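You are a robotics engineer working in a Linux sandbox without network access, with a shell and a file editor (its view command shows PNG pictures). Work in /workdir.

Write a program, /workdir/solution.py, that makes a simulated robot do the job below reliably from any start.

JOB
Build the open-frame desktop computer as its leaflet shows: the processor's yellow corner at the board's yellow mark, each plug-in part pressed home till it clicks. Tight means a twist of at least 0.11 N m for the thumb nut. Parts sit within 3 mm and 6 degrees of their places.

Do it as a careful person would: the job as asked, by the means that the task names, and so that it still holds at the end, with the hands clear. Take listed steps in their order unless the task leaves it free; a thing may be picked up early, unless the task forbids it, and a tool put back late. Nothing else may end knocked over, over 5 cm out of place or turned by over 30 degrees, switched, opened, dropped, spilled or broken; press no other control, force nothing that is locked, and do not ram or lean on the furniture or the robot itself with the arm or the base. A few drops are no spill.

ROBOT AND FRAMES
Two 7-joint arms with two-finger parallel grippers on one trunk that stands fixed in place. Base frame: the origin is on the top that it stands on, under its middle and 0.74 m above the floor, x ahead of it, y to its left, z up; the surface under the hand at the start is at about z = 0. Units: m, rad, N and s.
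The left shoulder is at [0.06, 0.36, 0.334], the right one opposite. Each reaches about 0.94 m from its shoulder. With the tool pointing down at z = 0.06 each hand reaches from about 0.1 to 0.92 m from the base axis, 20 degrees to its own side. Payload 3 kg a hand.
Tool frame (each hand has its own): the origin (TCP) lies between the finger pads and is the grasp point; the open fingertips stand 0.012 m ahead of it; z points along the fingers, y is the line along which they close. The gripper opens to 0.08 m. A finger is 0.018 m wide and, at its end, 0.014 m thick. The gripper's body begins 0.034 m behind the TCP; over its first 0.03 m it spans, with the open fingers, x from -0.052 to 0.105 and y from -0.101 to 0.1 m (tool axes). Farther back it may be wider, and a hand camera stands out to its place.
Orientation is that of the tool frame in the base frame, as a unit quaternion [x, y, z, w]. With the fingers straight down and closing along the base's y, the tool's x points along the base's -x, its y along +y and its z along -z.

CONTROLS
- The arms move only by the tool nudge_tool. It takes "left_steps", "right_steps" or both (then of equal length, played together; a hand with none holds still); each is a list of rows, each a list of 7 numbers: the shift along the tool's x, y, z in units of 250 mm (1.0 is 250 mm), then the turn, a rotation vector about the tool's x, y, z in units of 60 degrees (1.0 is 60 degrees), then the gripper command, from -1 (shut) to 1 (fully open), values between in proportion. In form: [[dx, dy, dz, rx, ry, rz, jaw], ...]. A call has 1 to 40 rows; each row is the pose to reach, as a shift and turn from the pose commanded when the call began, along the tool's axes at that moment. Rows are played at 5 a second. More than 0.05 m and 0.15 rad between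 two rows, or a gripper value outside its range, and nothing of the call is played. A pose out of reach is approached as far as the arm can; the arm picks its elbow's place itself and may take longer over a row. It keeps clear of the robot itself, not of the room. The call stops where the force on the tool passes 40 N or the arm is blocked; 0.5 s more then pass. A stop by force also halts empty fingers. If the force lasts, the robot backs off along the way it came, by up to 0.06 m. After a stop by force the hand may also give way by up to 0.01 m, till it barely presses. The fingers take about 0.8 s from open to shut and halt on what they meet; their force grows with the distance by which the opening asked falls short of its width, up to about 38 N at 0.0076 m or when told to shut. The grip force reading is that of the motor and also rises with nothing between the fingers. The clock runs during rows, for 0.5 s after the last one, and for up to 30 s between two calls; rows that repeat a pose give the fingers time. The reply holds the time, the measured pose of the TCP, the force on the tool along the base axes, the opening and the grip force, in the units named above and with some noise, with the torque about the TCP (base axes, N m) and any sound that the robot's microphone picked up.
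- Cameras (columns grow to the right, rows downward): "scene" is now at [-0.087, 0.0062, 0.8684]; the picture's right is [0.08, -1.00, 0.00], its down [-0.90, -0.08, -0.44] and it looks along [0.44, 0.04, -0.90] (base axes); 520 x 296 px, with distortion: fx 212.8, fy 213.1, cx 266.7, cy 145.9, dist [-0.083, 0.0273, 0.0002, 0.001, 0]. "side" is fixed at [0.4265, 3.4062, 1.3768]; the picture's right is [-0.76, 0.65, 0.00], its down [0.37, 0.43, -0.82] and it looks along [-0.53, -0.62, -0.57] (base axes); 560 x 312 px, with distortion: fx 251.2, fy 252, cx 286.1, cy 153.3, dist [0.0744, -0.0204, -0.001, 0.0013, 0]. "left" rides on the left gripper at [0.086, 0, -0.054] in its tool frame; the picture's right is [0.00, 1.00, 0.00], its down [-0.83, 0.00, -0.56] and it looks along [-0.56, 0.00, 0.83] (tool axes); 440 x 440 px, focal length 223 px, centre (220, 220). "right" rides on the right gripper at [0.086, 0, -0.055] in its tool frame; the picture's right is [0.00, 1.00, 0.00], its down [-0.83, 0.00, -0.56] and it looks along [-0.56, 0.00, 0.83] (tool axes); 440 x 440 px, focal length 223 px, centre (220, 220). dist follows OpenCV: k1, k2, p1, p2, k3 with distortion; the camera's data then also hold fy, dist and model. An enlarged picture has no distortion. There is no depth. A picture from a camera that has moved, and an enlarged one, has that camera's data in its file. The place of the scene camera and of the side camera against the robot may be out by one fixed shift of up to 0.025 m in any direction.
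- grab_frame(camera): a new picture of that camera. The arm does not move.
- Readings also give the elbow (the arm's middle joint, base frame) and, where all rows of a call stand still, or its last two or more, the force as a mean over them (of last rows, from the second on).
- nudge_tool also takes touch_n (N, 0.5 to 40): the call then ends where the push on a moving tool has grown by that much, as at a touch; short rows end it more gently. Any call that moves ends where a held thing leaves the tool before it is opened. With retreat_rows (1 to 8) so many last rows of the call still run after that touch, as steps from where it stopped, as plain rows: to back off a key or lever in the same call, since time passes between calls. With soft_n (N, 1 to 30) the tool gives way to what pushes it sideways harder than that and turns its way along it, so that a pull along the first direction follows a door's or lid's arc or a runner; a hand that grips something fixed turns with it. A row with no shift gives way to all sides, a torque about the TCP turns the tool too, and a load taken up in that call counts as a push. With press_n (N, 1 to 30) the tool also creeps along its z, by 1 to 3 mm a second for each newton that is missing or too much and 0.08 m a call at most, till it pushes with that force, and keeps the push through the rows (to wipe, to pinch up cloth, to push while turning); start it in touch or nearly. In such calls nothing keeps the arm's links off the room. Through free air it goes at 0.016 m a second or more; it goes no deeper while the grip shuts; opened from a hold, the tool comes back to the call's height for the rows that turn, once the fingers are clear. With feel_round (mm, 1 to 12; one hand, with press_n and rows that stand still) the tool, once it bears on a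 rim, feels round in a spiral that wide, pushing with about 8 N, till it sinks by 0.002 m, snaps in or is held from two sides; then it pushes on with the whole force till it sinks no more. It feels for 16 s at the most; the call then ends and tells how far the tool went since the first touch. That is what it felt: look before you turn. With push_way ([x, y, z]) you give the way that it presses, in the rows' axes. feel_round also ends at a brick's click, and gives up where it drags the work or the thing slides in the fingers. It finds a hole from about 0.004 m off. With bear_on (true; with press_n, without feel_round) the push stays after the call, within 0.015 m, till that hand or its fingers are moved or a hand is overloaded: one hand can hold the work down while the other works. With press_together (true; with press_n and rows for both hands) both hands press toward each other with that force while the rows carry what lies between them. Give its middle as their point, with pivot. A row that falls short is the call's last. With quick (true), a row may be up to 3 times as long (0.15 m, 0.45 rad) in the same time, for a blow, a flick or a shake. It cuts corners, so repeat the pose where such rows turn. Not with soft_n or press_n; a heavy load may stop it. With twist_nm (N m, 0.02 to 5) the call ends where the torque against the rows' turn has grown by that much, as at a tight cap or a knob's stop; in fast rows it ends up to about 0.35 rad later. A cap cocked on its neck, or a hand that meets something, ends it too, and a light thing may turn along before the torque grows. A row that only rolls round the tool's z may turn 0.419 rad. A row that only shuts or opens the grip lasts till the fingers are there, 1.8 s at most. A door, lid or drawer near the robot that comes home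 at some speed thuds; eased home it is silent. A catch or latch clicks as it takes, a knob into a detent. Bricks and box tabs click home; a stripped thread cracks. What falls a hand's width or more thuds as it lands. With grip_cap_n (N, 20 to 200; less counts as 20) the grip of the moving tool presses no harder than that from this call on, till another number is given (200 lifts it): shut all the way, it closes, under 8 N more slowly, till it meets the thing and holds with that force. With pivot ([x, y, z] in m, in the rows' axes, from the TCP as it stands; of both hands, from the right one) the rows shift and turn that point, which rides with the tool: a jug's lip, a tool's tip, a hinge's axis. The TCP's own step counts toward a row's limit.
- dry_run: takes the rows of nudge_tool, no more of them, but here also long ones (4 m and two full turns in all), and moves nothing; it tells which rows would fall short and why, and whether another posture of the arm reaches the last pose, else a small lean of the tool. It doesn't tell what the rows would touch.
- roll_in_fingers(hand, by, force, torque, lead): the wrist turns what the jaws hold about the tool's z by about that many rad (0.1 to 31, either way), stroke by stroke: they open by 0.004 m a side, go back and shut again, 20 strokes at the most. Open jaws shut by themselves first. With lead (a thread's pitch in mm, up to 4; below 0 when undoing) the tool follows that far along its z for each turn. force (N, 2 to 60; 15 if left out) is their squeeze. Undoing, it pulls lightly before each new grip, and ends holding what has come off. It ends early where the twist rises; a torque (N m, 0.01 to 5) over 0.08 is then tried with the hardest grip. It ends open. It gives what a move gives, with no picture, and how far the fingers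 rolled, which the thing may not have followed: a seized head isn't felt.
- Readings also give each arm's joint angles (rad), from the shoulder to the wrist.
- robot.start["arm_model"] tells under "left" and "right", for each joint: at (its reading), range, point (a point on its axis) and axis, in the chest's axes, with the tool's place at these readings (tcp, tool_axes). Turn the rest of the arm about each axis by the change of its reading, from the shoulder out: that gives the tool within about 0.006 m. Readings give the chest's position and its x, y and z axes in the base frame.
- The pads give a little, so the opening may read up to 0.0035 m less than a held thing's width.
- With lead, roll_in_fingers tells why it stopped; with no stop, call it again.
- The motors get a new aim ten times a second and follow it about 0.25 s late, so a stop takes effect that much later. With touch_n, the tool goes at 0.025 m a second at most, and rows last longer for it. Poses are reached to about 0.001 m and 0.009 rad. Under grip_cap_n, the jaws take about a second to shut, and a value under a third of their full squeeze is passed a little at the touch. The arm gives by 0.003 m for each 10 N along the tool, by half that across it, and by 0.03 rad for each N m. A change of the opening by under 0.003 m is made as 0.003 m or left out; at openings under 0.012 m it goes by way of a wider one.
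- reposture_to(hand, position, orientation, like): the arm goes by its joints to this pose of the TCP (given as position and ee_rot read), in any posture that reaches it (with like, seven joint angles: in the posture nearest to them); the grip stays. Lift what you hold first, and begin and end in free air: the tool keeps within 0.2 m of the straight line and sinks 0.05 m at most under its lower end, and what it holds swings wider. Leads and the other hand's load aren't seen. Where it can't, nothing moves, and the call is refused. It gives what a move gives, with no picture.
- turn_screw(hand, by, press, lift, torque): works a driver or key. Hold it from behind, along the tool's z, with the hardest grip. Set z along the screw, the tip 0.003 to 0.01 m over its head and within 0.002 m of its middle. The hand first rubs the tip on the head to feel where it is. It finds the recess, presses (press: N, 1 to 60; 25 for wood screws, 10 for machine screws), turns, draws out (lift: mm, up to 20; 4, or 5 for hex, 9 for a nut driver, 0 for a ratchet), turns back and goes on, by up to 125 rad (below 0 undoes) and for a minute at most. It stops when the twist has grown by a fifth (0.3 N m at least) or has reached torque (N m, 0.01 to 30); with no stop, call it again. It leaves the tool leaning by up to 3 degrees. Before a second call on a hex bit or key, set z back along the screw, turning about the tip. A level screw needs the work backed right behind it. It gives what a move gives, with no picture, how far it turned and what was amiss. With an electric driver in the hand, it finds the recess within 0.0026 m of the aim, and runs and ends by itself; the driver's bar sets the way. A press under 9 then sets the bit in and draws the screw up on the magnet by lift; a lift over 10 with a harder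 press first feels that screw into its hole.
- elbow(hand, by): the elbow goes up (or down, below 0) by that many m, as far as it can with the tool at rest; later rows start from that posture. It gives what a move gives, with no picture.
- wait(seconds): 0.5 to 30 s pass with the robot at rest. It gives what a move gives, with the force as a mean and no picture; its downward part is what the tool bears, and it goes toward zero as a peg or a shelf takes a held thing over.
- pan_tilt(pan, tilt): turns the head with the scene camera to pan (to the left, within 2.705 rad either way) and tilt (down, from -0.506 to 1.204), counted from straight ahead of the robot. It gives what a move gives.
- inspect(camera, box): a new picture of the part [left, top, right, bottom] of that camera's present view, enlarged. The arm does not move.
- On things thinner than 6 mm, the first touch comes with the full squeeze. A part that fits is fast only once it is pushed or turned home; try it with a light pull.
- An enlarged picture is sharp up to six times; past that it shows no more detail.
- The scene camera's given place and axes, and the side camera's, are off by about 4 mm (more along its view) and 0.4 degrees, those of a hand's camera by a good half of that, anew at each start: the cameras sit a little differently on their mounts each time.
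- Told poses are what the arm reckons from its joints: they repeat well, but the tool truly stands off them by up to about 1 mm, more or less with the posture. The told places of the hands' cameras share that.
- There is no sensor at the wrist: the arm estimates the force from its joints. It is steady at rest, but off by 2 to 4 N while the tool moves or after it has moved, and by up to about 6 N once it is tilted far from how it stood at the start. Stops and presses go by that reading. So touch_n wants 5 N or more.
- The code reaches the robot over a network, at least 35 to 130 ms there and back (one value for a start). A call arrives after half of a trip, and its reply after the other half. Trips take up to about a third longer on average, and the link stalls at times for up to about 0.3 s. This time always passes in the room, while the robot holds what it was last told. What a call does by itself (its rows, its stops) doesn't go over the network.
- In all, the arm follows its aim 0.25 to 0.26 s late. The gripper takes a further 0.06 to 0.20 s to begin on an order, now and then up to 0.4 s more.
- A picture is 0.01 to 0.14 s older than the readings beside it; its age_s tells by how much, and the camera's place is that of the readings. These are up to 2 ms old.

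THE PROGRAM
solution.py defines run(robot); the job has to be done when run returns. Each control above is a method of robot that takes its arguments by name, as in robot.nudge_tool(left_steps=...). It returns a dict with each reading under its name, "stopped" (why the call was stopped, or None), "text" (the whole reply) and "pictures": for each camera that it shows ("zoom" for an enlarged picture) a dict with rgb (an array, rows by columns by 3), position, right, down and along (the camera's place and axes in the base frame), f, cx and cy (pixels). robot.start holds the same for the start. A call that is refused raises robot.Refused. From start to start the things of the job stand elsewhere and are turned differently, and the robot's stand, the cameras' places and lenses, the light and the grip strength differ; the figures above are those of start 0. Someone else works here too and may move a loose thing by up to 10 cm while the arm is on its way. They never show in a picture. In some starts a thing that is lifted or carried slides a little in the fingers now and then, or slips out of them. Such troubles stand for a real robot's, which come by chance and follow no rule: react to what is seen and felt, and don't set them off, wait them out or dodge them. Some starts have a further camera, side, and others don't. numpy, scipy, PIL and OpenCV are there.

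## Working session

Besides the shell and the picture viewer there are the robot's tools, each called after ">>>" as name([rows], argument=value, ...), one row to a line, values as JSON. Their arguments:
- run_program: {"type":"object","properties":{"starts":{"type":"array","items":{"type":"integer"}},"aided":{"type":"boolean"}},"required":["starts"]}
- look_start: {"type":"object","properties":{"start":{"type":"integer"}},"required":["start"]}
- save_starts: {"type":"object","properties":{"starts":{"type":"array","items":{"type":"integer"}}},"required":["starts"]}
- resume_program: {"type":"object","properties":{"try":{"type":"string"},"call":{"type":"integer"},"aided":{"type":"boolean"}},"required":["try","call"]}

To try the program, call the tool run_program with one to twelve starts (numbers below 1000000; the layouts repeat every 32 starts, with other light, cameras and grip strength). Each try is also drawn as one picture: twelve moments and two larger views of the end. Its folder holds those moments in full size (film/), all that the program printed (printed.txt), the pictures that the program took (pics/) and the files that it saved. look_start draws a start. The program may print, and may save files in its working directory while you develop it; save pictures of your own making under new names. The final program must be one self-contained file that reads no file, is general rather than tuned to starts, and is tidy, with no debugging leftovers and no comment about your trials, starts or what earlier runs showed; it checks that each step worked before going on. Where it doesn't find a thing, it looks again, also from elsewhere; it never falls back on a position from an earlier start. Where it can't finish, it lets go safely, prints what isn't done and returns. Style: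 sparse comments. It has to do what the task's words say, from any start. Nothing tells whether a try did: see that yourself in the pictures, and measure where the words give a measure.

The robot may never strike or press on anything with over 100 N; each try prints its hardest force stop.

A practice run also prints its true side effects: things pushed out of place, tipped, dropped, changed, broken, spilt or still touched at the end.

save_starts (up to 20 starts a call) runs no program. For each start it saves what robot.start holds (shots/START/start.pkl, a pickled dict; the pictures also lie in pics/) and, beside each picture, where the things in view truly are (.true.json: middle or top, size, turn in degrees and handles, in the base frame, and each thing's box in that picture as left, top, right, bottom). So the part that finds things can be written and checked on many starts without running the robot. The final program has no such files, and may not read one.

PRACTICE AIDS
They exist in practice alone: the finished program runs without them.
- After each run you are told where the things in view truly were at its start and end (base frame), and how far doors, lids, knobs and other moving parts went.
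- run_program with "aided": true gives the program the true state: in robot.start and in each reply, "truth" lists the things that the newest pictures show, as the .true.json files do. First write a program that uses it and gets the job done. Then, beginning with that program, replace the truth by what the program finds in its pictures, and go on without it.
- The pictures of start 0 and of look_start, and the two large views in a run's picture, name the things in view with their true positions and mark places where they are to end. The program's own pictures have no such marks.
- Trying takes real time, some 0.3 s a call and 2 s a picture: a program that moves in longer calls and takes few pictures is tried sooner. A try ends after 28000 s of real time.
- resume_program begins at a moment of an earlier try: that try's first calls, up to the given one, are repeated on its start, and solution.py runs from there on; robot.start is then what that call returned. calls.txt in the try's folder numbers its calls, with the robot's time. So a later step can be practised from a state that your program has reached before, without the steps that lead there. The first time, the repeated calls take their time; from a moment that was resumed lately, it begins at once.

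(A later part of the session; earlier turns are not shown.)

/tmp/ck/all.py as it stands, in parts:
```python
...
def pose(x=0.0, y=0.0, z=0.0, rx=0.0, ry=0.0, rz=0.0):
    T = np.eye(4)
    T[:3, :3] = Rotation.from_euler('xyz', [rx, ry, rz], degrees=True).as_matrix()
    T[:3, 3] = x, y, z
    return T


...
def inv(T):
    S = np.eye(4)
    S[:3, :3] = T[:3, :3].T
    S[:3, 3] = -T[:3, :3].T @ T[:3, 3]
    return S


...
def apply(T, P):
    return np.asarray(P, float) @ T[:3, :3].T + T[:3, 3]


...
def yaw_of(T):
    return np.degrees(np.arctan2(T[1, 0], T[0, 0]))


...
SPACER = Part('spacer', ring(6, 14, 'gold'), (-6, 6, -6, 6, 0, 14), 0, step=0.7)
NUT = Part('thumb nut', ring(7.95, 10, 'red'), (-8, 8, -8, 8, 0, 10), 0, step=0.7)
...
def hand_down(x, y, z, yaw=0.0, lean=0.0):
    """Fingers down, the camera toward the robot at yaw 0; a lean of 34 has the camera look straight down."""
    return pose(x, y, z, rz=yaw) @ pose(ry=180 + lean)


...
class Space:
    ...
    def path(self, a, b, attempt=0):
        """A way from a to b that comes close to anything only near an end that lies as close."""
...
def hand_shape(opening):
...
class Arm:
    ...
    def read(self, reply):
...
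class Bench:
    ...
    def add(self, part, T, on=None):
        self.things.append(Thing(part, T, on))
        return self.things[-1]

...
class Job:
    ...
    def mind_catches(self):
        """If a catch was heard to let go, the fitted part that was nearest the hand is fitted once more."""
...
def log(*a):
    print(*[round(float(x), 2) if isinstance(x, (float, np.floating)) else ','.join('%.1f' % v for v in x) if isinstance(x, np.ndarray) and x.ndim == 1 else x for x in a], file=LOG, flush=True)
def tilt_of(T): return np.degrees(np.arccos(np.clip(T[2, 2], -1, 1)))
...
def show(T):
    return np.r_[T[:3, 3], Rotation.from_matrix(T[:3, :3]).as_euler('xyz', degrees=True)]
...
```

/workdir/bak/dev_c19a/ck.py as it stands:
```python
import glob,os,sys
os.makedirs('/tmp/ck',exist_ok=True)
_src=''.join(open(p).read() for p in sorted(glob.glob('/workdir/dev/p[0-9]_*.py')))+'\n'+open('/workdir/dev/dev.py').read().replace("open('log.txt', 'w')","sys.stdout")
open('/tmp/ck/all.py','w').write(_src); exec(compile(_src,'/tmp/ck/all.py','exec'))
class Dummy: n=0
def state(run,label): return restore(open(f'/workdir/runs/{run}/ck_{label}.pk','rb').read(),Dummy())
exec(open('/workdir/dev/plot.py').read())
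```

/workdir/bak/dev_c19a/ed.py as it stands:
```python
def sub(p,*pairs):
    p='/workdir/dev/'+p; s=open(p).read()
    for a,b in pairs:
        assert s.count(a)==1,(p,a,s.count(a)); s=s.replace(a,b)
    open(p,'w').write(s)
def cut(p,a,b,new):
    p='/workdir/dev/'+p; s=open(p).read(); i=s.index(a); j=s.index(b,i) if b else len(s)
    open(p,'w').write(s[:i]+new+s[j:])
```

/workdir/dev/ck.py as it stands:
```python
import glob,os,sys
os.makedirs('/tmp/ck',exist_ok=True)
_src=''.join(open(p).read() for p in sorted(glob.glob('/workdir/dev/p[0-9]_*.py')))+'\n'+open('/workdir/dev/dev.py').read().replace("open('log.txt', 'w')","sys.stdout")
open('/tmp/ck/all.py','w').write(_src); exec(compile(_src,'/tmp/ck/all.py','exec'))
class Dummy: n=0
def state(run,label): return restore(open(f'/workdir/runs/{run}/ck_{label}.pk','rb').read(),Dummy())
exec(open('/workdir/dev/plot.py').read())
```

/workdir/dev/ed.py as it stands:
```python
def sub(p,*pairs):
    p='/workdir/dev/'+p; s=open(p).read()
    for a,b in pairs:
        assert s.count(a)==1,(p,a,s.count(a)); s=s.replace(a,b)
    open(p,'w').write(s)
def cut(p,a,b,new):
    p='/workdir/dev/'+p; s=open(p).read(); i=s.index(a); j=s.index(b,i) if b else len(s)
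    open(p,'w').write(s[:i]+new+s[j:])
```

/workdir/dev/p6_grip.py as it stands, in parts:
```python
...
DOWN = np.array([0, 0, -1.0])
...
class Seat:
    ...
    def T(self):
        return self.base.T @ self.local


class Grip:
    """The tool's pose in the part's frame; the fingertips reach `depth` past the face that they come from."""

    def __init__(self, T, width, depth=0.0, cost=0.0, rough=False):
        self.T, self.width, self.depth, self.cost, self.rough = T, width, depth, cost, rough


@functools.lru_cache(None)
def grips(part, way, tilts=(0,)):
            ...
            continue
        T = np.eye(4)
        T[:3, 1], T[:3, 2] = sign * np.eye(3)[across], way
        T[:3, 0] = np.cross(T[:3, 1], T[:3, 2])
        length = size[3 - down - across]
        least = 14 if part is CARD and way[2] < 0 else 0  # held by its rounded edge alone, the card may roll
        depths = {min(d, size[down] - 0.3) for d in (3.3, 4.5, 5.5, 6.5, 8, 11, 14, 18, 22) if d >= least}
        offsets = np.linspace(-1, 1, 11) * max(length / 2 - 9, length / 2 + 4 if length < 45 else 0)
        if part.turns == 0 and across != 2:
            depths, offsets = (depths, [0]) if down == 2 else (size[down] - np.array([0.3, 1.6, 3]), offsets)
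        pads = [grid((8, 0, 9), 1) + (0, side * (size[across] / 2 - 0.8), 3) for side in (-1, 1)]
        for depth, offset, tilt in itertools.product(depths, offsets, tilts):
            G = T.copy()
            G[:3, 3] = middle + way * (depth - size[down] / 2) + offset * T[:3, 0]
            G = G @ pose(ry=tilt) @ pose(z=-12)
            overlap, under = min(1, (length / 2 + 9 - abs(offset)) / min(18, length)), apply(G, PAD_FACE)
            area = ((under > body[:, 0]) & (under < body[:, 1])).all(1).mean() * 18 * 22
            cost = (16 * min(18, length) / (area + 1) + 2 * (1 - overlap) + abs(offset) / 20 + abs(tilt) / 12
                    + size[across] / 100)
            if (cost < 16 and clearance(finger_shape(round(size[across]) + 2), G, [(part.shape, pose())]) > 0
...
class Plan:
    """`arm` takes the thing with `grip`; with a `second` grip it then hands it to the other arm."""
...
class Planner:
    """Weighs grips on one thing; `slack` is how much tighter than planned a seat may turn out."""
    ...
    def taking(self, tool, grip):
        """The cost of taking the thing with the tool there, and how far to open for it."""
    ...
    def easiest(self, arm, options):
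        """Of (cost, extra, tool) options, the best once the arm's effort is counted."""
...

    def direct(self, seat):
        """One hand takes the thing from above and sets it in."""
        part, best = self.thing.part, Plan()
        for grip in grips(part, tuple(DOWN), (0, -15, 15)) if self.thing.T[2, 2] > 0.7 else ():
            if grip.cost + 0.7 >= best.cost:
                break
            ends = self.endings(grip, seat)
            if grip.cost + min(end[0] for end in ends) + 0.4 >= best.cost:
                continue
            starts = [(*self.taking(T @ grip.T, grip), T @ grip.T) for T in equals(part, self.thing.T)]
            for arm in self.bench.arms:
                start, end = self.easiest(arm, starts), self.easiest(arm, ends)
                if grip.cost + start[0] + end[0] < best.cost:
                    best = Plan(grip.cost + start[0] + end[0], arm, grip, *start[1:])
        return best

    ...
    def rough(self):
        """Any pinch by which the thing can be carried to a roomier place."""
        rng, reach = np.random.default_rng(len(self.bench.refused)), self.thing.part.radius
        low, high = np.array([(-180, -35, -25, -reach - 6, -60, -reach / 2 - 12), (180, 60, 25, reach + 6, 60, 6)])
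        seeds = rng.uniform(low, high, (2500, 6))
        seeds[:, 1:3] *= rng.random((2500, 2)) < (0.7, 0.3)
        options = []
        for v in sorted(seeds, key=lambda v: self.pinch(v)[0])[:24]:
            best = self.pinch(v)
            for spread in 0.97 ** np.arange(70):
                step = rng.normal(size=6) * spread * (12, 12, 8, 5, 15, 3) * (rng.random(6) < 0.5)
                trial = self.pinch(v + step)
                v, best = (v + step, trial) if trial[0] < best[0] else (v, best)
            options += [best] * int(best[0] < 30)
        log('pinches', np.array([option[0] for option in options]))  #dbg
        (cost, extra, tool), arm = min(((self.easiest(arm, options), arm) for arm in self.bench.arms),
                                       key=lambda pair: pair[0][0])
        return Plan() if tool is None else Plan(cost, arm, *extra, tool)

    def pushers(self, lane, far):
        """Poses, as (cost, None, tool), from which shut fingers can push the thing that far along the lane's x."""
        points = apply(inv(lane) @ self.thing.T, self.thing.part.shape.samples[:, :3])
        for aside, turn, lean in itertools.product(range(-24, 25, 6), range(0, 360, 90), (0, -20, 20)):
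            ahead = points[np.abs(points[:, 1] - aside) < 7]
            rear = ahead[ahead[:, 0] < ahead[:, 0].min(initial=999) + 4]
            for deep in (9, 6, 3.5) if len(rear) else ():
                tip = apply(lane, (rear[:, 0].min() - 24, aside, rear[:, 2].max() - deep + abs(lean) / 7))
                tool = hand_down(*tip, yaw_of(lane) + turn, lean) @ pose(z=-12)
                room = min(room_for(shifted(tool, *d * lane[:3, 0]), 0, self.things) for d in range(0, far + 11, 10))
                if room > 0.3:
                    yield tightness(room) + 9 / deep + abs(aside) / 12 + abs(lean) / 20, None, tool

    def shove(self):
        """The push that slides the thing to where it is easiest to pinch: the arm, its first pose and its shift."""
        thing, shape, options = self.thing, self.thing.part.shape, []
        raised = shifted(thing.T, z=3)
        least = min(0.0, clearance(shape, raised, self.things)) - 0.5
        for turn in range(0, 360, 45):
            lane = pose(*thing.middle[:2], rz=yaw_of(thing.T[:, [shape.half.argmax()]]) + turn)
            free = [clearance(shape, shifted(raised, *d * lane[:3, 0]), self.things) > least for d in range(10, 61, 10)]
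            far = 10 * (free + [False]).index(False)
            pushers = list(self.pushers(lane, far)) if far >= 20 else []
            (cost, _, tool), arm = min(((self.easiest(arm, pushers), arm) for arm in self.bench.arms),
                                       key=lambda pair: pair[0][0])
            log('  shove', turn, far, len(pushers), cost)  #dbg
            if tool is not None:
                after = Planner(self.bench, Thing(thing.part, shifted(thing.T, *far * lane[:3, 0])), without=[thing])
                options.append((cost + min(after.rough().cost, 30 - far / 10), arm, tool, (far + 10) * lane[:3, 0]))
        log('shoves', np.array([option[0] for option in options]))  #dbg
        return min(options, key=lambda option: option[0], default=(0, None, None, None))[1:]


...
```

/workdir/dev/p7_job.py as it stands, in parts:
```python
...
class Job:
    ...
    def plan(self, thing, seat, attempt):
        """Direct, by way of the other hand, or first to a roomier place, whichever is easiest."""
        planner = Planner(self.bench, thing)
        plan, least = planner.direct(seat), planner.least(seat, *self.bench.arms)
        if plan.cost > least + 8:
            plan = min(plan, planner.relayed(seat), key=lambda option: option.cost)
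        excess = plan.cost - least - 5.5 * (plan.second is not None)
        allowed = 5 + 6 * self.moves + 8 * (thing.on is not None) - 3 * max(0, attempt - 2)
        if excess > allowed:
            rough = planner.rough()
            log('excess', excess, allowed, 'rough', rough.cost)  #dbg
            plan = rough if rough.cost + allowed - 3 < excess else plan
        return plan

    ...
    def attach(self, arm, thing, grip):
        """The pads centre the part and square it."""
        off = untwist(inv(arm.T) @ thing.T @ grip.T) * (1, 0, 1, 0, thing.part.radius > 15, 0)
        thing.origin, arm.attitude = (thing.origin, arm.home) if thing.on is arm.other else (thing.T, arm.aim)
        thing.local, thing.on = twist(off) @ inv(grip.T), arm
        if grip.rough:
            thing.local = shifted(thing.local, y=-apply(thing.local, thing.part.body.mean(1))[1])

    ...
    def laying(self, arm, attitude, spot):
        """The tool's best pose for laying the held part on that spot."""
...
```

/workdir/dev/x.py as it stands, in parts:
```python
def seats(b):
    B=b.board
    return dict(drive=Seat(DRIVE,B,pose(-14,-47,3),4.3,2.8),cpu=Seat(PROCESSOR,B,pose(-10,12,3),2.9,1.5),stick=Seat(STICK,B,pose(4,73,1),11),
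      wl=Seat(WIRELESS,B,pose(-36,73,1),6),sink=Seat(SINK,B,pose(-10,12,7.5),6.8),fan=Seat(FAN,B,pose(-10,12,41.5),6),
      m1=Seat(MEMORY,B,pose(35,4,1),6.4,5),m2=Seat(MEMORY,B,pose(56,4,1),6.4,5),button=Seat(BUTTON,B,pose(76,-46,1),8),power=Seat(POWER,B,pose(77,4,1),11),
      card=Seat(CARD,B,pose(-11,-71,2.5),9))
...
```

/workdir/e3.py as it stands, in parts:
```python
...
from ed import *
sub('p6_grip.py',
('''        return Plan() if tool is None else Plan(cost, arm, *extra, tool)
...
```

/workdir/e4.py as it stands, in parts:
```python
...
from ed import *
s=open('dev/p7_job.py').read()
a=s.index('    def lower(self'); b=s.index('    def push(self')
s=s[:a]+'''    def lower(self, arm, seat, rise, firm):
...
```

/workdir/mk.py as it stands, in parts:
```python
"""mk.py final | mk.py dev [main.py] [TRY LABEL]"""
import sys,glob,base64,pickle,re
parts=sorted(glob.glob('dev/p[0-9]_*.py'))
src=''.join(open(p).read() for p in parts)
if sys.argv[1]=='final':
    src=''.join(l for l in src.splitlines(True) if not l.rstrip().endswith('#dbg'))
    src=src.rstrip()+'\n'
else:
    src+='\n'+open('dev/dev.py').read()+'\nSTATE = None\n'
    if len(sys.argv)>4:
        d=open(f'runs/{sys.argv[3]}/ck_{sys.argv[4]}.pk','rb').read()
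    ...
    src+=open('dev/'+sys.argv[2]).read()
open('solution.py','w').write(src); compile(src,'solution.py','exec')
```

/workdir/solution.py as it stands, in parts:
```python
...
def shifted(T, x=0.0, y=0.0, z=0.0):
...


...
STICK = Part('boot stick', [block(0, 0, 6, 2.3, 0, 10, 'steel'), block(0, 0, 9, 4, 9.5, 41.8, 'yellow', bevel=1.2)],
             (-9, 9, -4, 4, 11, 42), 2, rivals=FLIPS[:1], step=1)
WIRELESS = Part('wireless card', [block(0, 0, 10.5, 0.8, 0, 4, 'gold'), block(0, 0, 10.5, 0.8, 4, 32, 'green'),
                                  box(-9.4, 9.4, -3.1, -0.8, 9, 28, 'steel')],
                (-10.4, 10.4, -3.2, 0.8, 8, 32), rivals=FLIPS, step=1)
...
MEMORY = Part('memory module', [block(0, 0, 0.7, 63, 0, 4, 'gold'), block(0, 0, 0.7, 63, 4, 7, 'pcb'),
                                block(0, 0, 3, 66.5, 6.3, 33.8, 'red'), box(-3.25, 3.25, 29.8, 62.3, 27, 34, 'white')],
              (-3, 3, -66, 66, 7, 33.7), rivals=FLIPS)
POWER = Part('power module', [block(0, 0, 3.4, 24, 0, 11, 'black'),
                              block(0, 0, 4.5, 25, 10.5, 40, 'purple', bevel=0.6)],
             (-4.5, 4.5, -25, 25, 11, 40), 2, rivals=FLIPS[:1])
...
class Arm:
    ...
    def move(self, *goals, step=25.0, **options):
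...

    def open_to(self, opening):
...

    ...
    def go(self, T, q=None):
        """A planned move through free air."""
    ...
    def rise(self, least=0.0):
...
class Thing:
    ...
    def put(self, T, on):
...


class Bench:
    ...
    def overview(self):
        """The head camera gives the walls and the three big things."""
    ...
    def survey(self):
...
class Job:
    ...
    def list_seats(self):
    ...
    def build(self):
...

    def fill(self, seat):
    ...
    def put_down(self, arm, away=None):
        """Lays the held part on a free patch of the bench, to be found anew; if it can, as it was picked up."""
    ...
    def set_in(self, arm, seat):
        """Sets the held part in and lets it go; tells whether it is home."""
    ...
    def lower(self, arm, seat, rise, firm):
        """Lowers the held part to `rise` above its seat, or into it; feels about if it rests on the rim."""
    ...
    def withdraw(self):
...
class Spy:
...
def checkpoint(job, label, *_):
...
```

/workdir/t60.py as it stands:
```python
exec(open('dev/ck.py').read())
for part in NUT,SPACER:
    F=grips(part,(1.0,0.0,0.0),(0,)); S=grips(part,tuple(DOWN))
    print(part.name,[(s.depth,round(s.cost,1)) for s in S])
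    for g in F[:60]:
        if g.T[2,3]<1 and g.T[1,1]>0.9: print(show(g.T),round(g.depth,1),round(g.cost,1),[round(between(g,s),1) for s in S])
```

```bash
cd /workdir && sed -i 's/F\[:60\]/F/; s/\[round(between(g,s),1) for s in S\]/[float(round(between(g,s),1)) for s in S]/' t60.py && python3 t60.py; sed -n '/^class Shape/,/^class /p' dev/p0_base.py dev/p1_fit.py | head -70
```

```text
thumb nut [(np.float64(9.7), np.float64(1.8)), (8, np.float64(2.1)), (6.5, np.float64(2.6)), (5.5, np.float64(3.0)), (4.5, np.float64(3.7)), (3.3, np.float64(5.0))]
[-4.3  0.  -0.4 -0.  90.   0. ] 15.7 1.8 [-9.0, -7.3, -5.8, -4.8, -3.8, -2.6]
[-5.6  0.  -0.4 -0.  90.   0. ] 14.4 1.9 [-8.8, -7.2, -5.7, -4.8, -3.8, -2.6]
[-7.   0.  -0.4 -0.  90.   0. ] 13.0 2.1 [-8.4, -7.2, -5.7, -4.7, -3.7, -2.5]
[-4.3  0.  -2.2 -0.  90.   0. ] 15.7 2.6 [-7.2, -5.5, -4.0, -3.0, -2.0, -0.8]
[-5.6  0.  -2.2 -0.  90.   0. ] 14.4 2.7 [-7.1, -5.5, -4.0, -3.0, -2.0, -0.8]
[-7.   0.  -2.2 -0.  90.   0. ] 13.0 2.9 [-7.1, -5.4, -3.9, -2.9, -1.9, -0.7]
[-4.3  0.  -4.  -0.  90.   0. ] 15.7 3.6 [-5.4, -3.7, -2.2, -1.2, -0.2, 1.0]
[-5.6  0.  -4.  -0.  90.   0. ] 14.4 3.8 [-5.4, -3.7, -2.2, -1.2, -0.2, 1.0]
[-7.  0. -4. -0. 90.  0.] 13.0 4.0 [-5.3, -3.6, -2.1, -1.1, -0.1, 1.1]
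spacer [(np.float64(13.7), np.float64(1.3)), (11, np.float64(1.6)), (8, np.float64(2.1)), (6.5, np.float64(2.6)), (5.5, np.float64(3.0)), (4.5, np.float64(3.6)), (3.3, np.float64(4.9))]
[-6.3  0.   0.4 -0.  90.   0. ] 11.7 3.2 [-8.6, -7.0, -4.0, -2.5, -1.5, -0.5, 0.7]
[-7.6  0.   0.4 -0.  90.   0. ] 10.4 3.5 [-8.2, -7.0, -4.0, -2.5, -1.5, -0.5, 0.7]
[-9.   0.   0.4 -0.  90.   0. ] 9.0 3.8 [-7.7, -6.9, -3.9, -2.4, -1.4, -0.4, 0.8]
[-6.3  0.  -1.8 -0.  90.   0. ] 11.7 4.2 [-7.5, -4.8, -1.8, -0.3, 0.7, 1.6, 2.8]
[-7.6  0.  -1.8 -0.  90.   0. ] 10.4 4.5 [-7.5, -4.8, -1.8, -0.3, 0.7, 1.7, 2.9]
[-9.   0.  -1.8 -0.  90.   0. ] 9.0 5.0 [-7.4, -4.7, -1.7, -0.2, 0.8, 1.8, 3.0]
[-6.3  0.  -4.  -0.  90.   0. ] 11.7 5.7 [-5.3, -2.6, 0.4, 1.8, 2.8, 3.8, 5.0]
[-7.6  0.  -4.  -0.  90.   0. ] 10.4 6.1 [-5.3, -2.6, 0.4, 1.9, 2.9, 3.9, 5.1]
[-9.  0. -4. -0. 90.  0.] 9.0 6.8 [-5.2, -2.5, 0.5, 2.0, 3.0, 4.0, 5.2]
class Shape:
    def __init__(self, solids, step=2.0):
        self.solids = list(solids)
        self.planes = np.vstack([s.planes for s in self.solids])
        self.first = np.cumsum([0] + [len(s.planes) for s in self.solids])
        self.paint = np.array([PAINTS.index(s.paint) for s in self.solids])
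        self.middles = np.array([s.points.mean(0) for s in self.solids])
        self.radii = np.array([norm(s.points - m, axis=1).max() for s, m in zip(self.solids, self.middles)])
        self.points = np.vstack([s.points for s in self.solids])
        self.middle, self.half = (self.points.min(0) + self.points.max(0)) / 2, np.ptp(self.points, axis=0) / 2
        self.radius = norm(self.points - self.middle, axis=1).max()
        rows = []
        for i, s in enumerate(self.solids):
            for a, b, n1, n2 in s.edges:
                length = norm(b - a)
                if length > 0.25 and s.weight:
                    n = max(1, round(length / step))
                    sharp = n1 @ n2 < np.cos(np.radians(s.crease))
                    share = s.weight * min(1.0, 1.5 * length / n / step)
                    rows += [np.r_[a + (b - a) * (k + 0.5) / n, (b - a) / length, n1, n2, sharp, share, i]
                             for k in range(n)]
        self.samples = np.array(rows).reshape(-1, 15)
        self.edges = self.samples[:, :3].T.copy()

    def distance(self, P):
        """A lower bound on each point's distance; below zero inside."""
        heights = self.planes[:, :3] @ P.T + self.planes[:, 3:]
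        if len(P) < 60:
            return np.maximum.reduceat(heights, self.first[:-1]).min(0)
        return np.min([heights[a:b].max(0) for a, b in zip(self.first, self.first[1:])], 0)

    def cast(self, eye, rays):
        """Distance, paint and face normal of the first hit of each unit ray."""
        far = np.full(len(rays), np.inf)
        paint, normal = np.zeros(len(rays), int), np.zeros((len(rays), 3))
        to = self.middles - eye
        passing = (to * to).sum(1) - (rays @ to.T) ** 2 < self.radii ** 2
        for i in np.flatnonzero(passing.any(0)):
            ids = np.flatnonzero(passing[:, i])
            planes = self.planes[self.first[i]:self.first[i + 1]]
            slope = rays[ids] @ planes[:, :3].T
            t = -(planes[:, :3] @ eye + planes[:, 3]) / np.where(np.abs(slope) < 1e-9, 1e-9, slope)
            entry = np.where(slope < -1e-9, t, -np.inf)
            face, enter = entry.argmax(1), entry.max(1)
            hit = (enter < np.where(slope >= -1e-9, t, np.inf).min(1)) & (enter > 0) & (enter < far[ids])
            far[ids[hit]], paint[ids[hit]], normal[ids[hit]] = enter[hit], self.paint[i], planes[face[hit], :3]
        return far, paint, normal


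class View:
```

```bash
cd /workdir && python3 - <<'E'
import sys; sys.path.insert(0,'dev')
from ed import *
sub('p6_grip.py',
("""        if part.turns == 0 and across != 2:
            depths, offsets = (depths, [0]) if down == 2 else (size[down] - np.array([0.3, 1.6, 3]), offsets)
""",""),
("in itertools.product(depths, offsets, tilts):","in itertools.product(depths, offsets if part.turns else [0], tilts):"),
('''    """The tool's pose in the part's frame; the fingertips reach `depth` past the face that they come from."""

    def __init__(self, T, width, depth=0.0, cost=0.0, rough=False):
        self.T, self.width, self.depth, self.cost, self.rough = T, width, depth, cost, rough
''','''    """The tool's pose in the part's frame; the fingertips reach `depth` past the face that they come from.
    A `rough` grip serves only to lay the part down elsewhere, tipped by `tip` about the line of closing."""

    def __init__(self, T, width, depth=0.0, cost=0.0, rough=False, tip=0.0):
        self.T, self.width, self.depth, self.cost, self.rough, self.tip = T, width, depth, cost, rough, tip
'''),
("""        log('pinches', np.array([option[0] for option in options]))  #dbg
        (cost, extra, tool), arm = min(((self.easiest(arm, options), arm) for arm in self.bench.arms),
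                                       key=lambda pair: pair[0][0])
        return Plan() if tool is None else Plan(cost, arm, *extra, tool)
""","""        log('pinches', np.array([option[0] for option in options]))  #dbg
        return self.plan_of(options)

    def righting(self):
        \"\"\"A leaning pinch on a round part that lies on its side; leaning the other way, the hand stands it up.\"\"\"
        thing, options, width = self.thing, [], np.ptp(self.thing.part.body[0])
        for turn, (lean, then), high in itertools.product((0, 180), ((46, -29), (38, -29), (-29, 46)), (2, 3, 4)):
            corner = thing.middle + (width / 2 - high) * DOWN
            tool = hand_down(*corner, yaw_of(thing.T[:, [2]]) + turn, lean) @ pose(8 * np.sign(lean), 0, -11.5)
            grip = Grip(inv(thing.T) @ tool, width, 12, rough=True, tip=then - lean)
            cost, opening = self.taking(tool, grip)
            options.append((cost + high / 2 + (lean != 46), (grip, opening), tool))
        return self.plan_of(options)

    def plan_of(self, options):
        (cost, extra, tool), arm = self.easiest_arm(options)
        return Plan() if tool is None else Plan(cost, arm, *extra, tool)
"""),
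("""            (cost, _, tool), arm = min(((self.easiest(arm, pushers), arm) for arm in self.bench.arms),
                                       key=lambda pair: pair[0][0])
""","""            (cost, _, tool), arm = self.easiest_arm(pushers)
"""),
("""    def direct(self, seat):
""","""    def easiest_arm(self, options):
        return min(((self.easiest(arm, options), arm) for arm in self.bench.arms), key=lambda pair: pair[0][0])

    def direct(self, seat):
"""))
sub('p7_job.py',
("""        planner = Planner(self.bench, thing)
        plan, least =""","""        planner = Planner(self.bench, thing)
        if thing.part.turns == 0 and abs(thing.T[2, 2]) < 0.4:
            plan = planner.righting()
            return plan if plan.cost < 9 else min(plan, planner.rough(), key=lambda option: option.cost)
        plan, least ="""),
("""        thing.origin, arm.attitude = (thing.origin, arm.home) if thing.on is arm.other else (thing.T, arm.aim)
""","""        picked = thing.T, arm.aim @ pose(ry=grip.tip)
        thing.origin, arm.attitude = (thing.origin, arm.home) if thing.on is arm.other else picked
"""))
E
cat > t60.py <<'E'
exec(open('dev/ck.py').read())
import time
def tryit(part,T,seat,label):
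    th=b.add(part,T); t=time.time(); r=job.plan(th,seat,0)
    print(label,'cost %.1f'%r.cost, r.arm and (r.arm.side,show(r.tool),r.grip.tip,r.opening,'centre',apply(inv(r.tool),th.middle)),'%.0fs'%(time.time()-t))
    if r.grip.tip:
        arm=r.arm; keep=arm.T,arm.aim,arm.width; arm.T=arm.aim=r.tool; arm.width=r.grip.width-2; job.attach(arm,th,r.grip)
        tool=job.laying(arm,arm.attitude,np.array([460,220,10.]))
        print('    lay',None if tool is None else (show(tool),'tilt',tilt_of(tool@th.local),'fingers',apply(tool,hand_shape(14).points)[:,2].min())); arm.T,arm.aim,arm.width=keep
    b.things.remove(th)
job=state('053_start131',13); b=job.bench; seat=job.seats[0]
for z in 5.8,7.1,8:
    for yaw in 20,100:
        tryit(NUT,pose(461,200,z,rz=yaw)@pose(rx=90)@pose(rz=33,z=-5),seat,f'nut side {z} {yaw}')
job=state('053_start131',17); b=job.bench; seat=job.seats[0]
for z in 4.5,5.3,6:
    tryit(SPACER,pose(461,200,z,rz=40)@pose(rx=90)@pose(rz=33,z=-7),seat,f'spacer side {z}')
tryit(SPACER,pose(300,50,18,rz=40)@pose(rx=90)@pose(rz=33,z=-7),seat,f'spacer on frame')
E
python3 t60.py
```

```text
nut side 5.8 20 cost 3.8 ('left', array([460.07, 202.55,  15.54, 180.  , -46.  , -70.  ]), -75, np.float64(32.0), 'centre', array([-5.12,  0.  ,  8.72])) 1s
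    lay (array([ 457.02,  228.18,   11.9 , -180.  ,   29.  ,  110.  ]), 'tilt', np.float64(164.99999999999991), 'fingers', np.float64(-2.9566837544418085))
nut side 5.8 100 cost 3.8 ('left', array([458.33, 199.53,  15.54, 180.  , -46.  ,  10.  ]), -75, np.float64(32.0), 'centre', array([-5.12, -0.  ,  8.72])) 1s
    lay (array([ 457.02,  211.82,   11.9 , -180.  ,   29.  , -110.  ]), 'tilt', np.float64(164.99999999999997), 'fingers', np.float64(-2.956683754441775))
nut side 7.1 20 cost 3.1 ('left', array([460.07, 202.55,  15.84, 180.  , -46.  , -70.  ]), -75, np.float64(32.0), 'centre', array([-4.4 ,  0.  ,  8.03])) 0s
    lay (array([ 457.35,  227.28,   11.64, -180.  ,   29.  ,  110.  ]), 'tilt', np.float64(164.99999999999991), 'fingers', np.float64(-3.215502799544332))
nut side 7.1 100 cost 3.2 ('left', array([458.33, 199.53,  15.84, 180.  , -46.  ,  10.  ]), -75, np.float64(32.0), 'centre', array([-4.4 , -0.  ,  8.03])) 1s
    lay (array([ 457.35,  212.72,   11.64, -180.  ,   29.  , -110.  ]), 'tilt', np.float64(164.99999999999997), 'fingers', np.float64(-3.2155027995442858))
nut side 8 20 cost 2.7 ('left', array([460.07, 202.55,  15.74, 180.  , -46.  , -70.  ]), -75, np.float64(32.0), 'centre', array([-3.68,  0.  ,  7.33])) 0s
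    lay (array([ 457.68,  226.37,   11.38, -180.  ,   29.  ,  110.  ]), 'tilt', np.float64(164.99999999999991), 'fingers', np.float64(-3.4743218446468553))
nut side 8 100 cost 2.7 ('left', array([458.33, 199.53,  15.74, 180.  , -46.  ,  10.  ]), -75, np.float64(32.0), 'centre', array([-3.68, -0.  ,  7.33])) 0s
    lay (array([ 457.68,  213.63,   11.38, -180.  ,   29.  , -110.  ]), 'tilt', np.float64(164.99999999999997), 'fingers', np.float64(-3.47432184464682))
spacer side 4.5 cost 3.9 ('right', array([459.25, 202.08,  16.24, 180.  , -46.  , -50.  ]), -75, np.float64(28.0), 'centre', array([-6.56,  0.  , 10.11])) 0s
    lay (array([ 456.36,  210.  ,   13.85, -180.  ,   29.  , -110.  ]), 'tilt', np.float64(164.99999999999994), 'fingers', np.float64(-1.0118479109803022))
spacer side 5.3 cost 3.5 ('right', array([459.25, 202.08,  16.04, 180.  , -46.  , -50.  ]), -75, np.float64(28.0), 'centre', array([-5.84,  0.  ,  9.42])) 0s
    lay (array([ 456.69,  210.91,   13.59, -180.  ,   29.  , -110.  ]), 'tilt', np.float64(164.99999999999994), 'fingers', np.float64(-1.2706669560828239))
spacer side 6 cost 3.2 ('right', array([459.25, 202.08,  15.74, 180.  , -46.  , -50.  ]), -75, np.float64(28.0), 'centre', array([-5.12,  0.  ,  8.72])) 0s
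    lay (array([ 457.02,  211.82,   13.33, -180.  ,   29.  , -110.  ]), 'tilt', np.float64(164.99999999999994), 'fingers', np.float64(-1.5294860011853508))
spacer on frame cost 2.3 ('left', array([301.75,  47.92,  27.74, 180.  , -46.  , 130.  ]), -75, np.float64(28.0), 'centre', array([-5.12,  0.  ,  8.72])) 0s
    lay (array([ 457.02,  211.82,   13.33, -180.  ,   29.  , -110.  ]), 'tilt', np.float64(15.000000000000018), 'fingers', np.float64(-1.5294860011853721))
```

```bash
cd /workdir && cat > dev/m17.py <<'E'
def run(robot):
    robot=Spy(robot)
    try:
        job=Job(robot); set_in=Job.set_in; lay=Job.lay; lower=Job.lower; done=set(); last={}
        def drop(job,arm,tool,wider=30):
            tool=hand_down(*tool[:2,3],42,yaw_of(tool)+180,68)
            if arm.go(shifted(tool,z=80)):
                arm.move(tool,step=8,touch_n=10); th=arm.held; arm.open_to(arm.width+30); th.put(th.T,None)
                arm.move(shifted(arm.aim,z=50),step=10); Job.lay=lay; raise Lost
        def forced(job,arm,seat):
            if seat.part in (SPACER,NUT) and id(seat) not in done and len(job.seats) in (20,18,15):
                done.add(id(seat)); log('FORCED DROP',seat.part.name); Job.lay=drop
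                try: job.put_down(arm)
                finally: Job.lay=lay
            return set_in(job,arm,seat)
        def low(job,arm,seat,rise,firm):
            r=lower(job,arm,seat,rise,firm); last['arm'],last['T'],last['q']=arm,arm.T,arm.q; return r
        Job.set_in=forced; Job.lower=low
        try:
            job.bench.overview(); job.bench.survey(); job.list_seats(); checkpoint(job,'survey')
            while job.seats[0].part is not NUT or len(job.seats)>14:
                job.fill(job.seats[0]); checkpoint(job,len(job.seats)-1,job.seats.pop(0))
            part=[STICK,WIRELESS,POWER,MEMORY][int(abs(robot.start['right_position'][0])*1e4)%4]
            job.seats=[next(s for s in job.seats if s.part is part)]
            job.build()
            arm,T=last['arm'],last['T']; arm.open_to(24)
            if arm.go(shifted(T,z=90)):
                arm.move(shifted(T,z=15),T,step=5,touch_n=8); arm.open_to(0)
                for k in range(10):
                    arm.move(shifted(arm.aim,z=1.5),step=1)
                    if job.bench.clicks==0: break
                log('PULLED',job.bench.clicks,arm.force); arm.open_to(24); arm.move(shifted(arm.aim,z=40),step=8); arm.rise()
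            job.mind_catches(); job.build(); log('CLICKS',job.bench.clicks)
        except (Trouble, robot.Refused) as e:
            log('STOPPED',e,traceback.format_exc()); print('Stopped:',e,len(job.seats))
        job.withdraw(); log('END',robot.n,robot.t,job.undone); print(job.undone)
    except Exception: log('EXC',traceback.format_exc()); print('EXC')
E
python3 mk.py dev m17.py; python3 -c "
exec(open('solution.py').read()); print(yaw_of(hand_down(0,0,0,30,0)))"; rm -f log.txt
```

```text
-150.0
```

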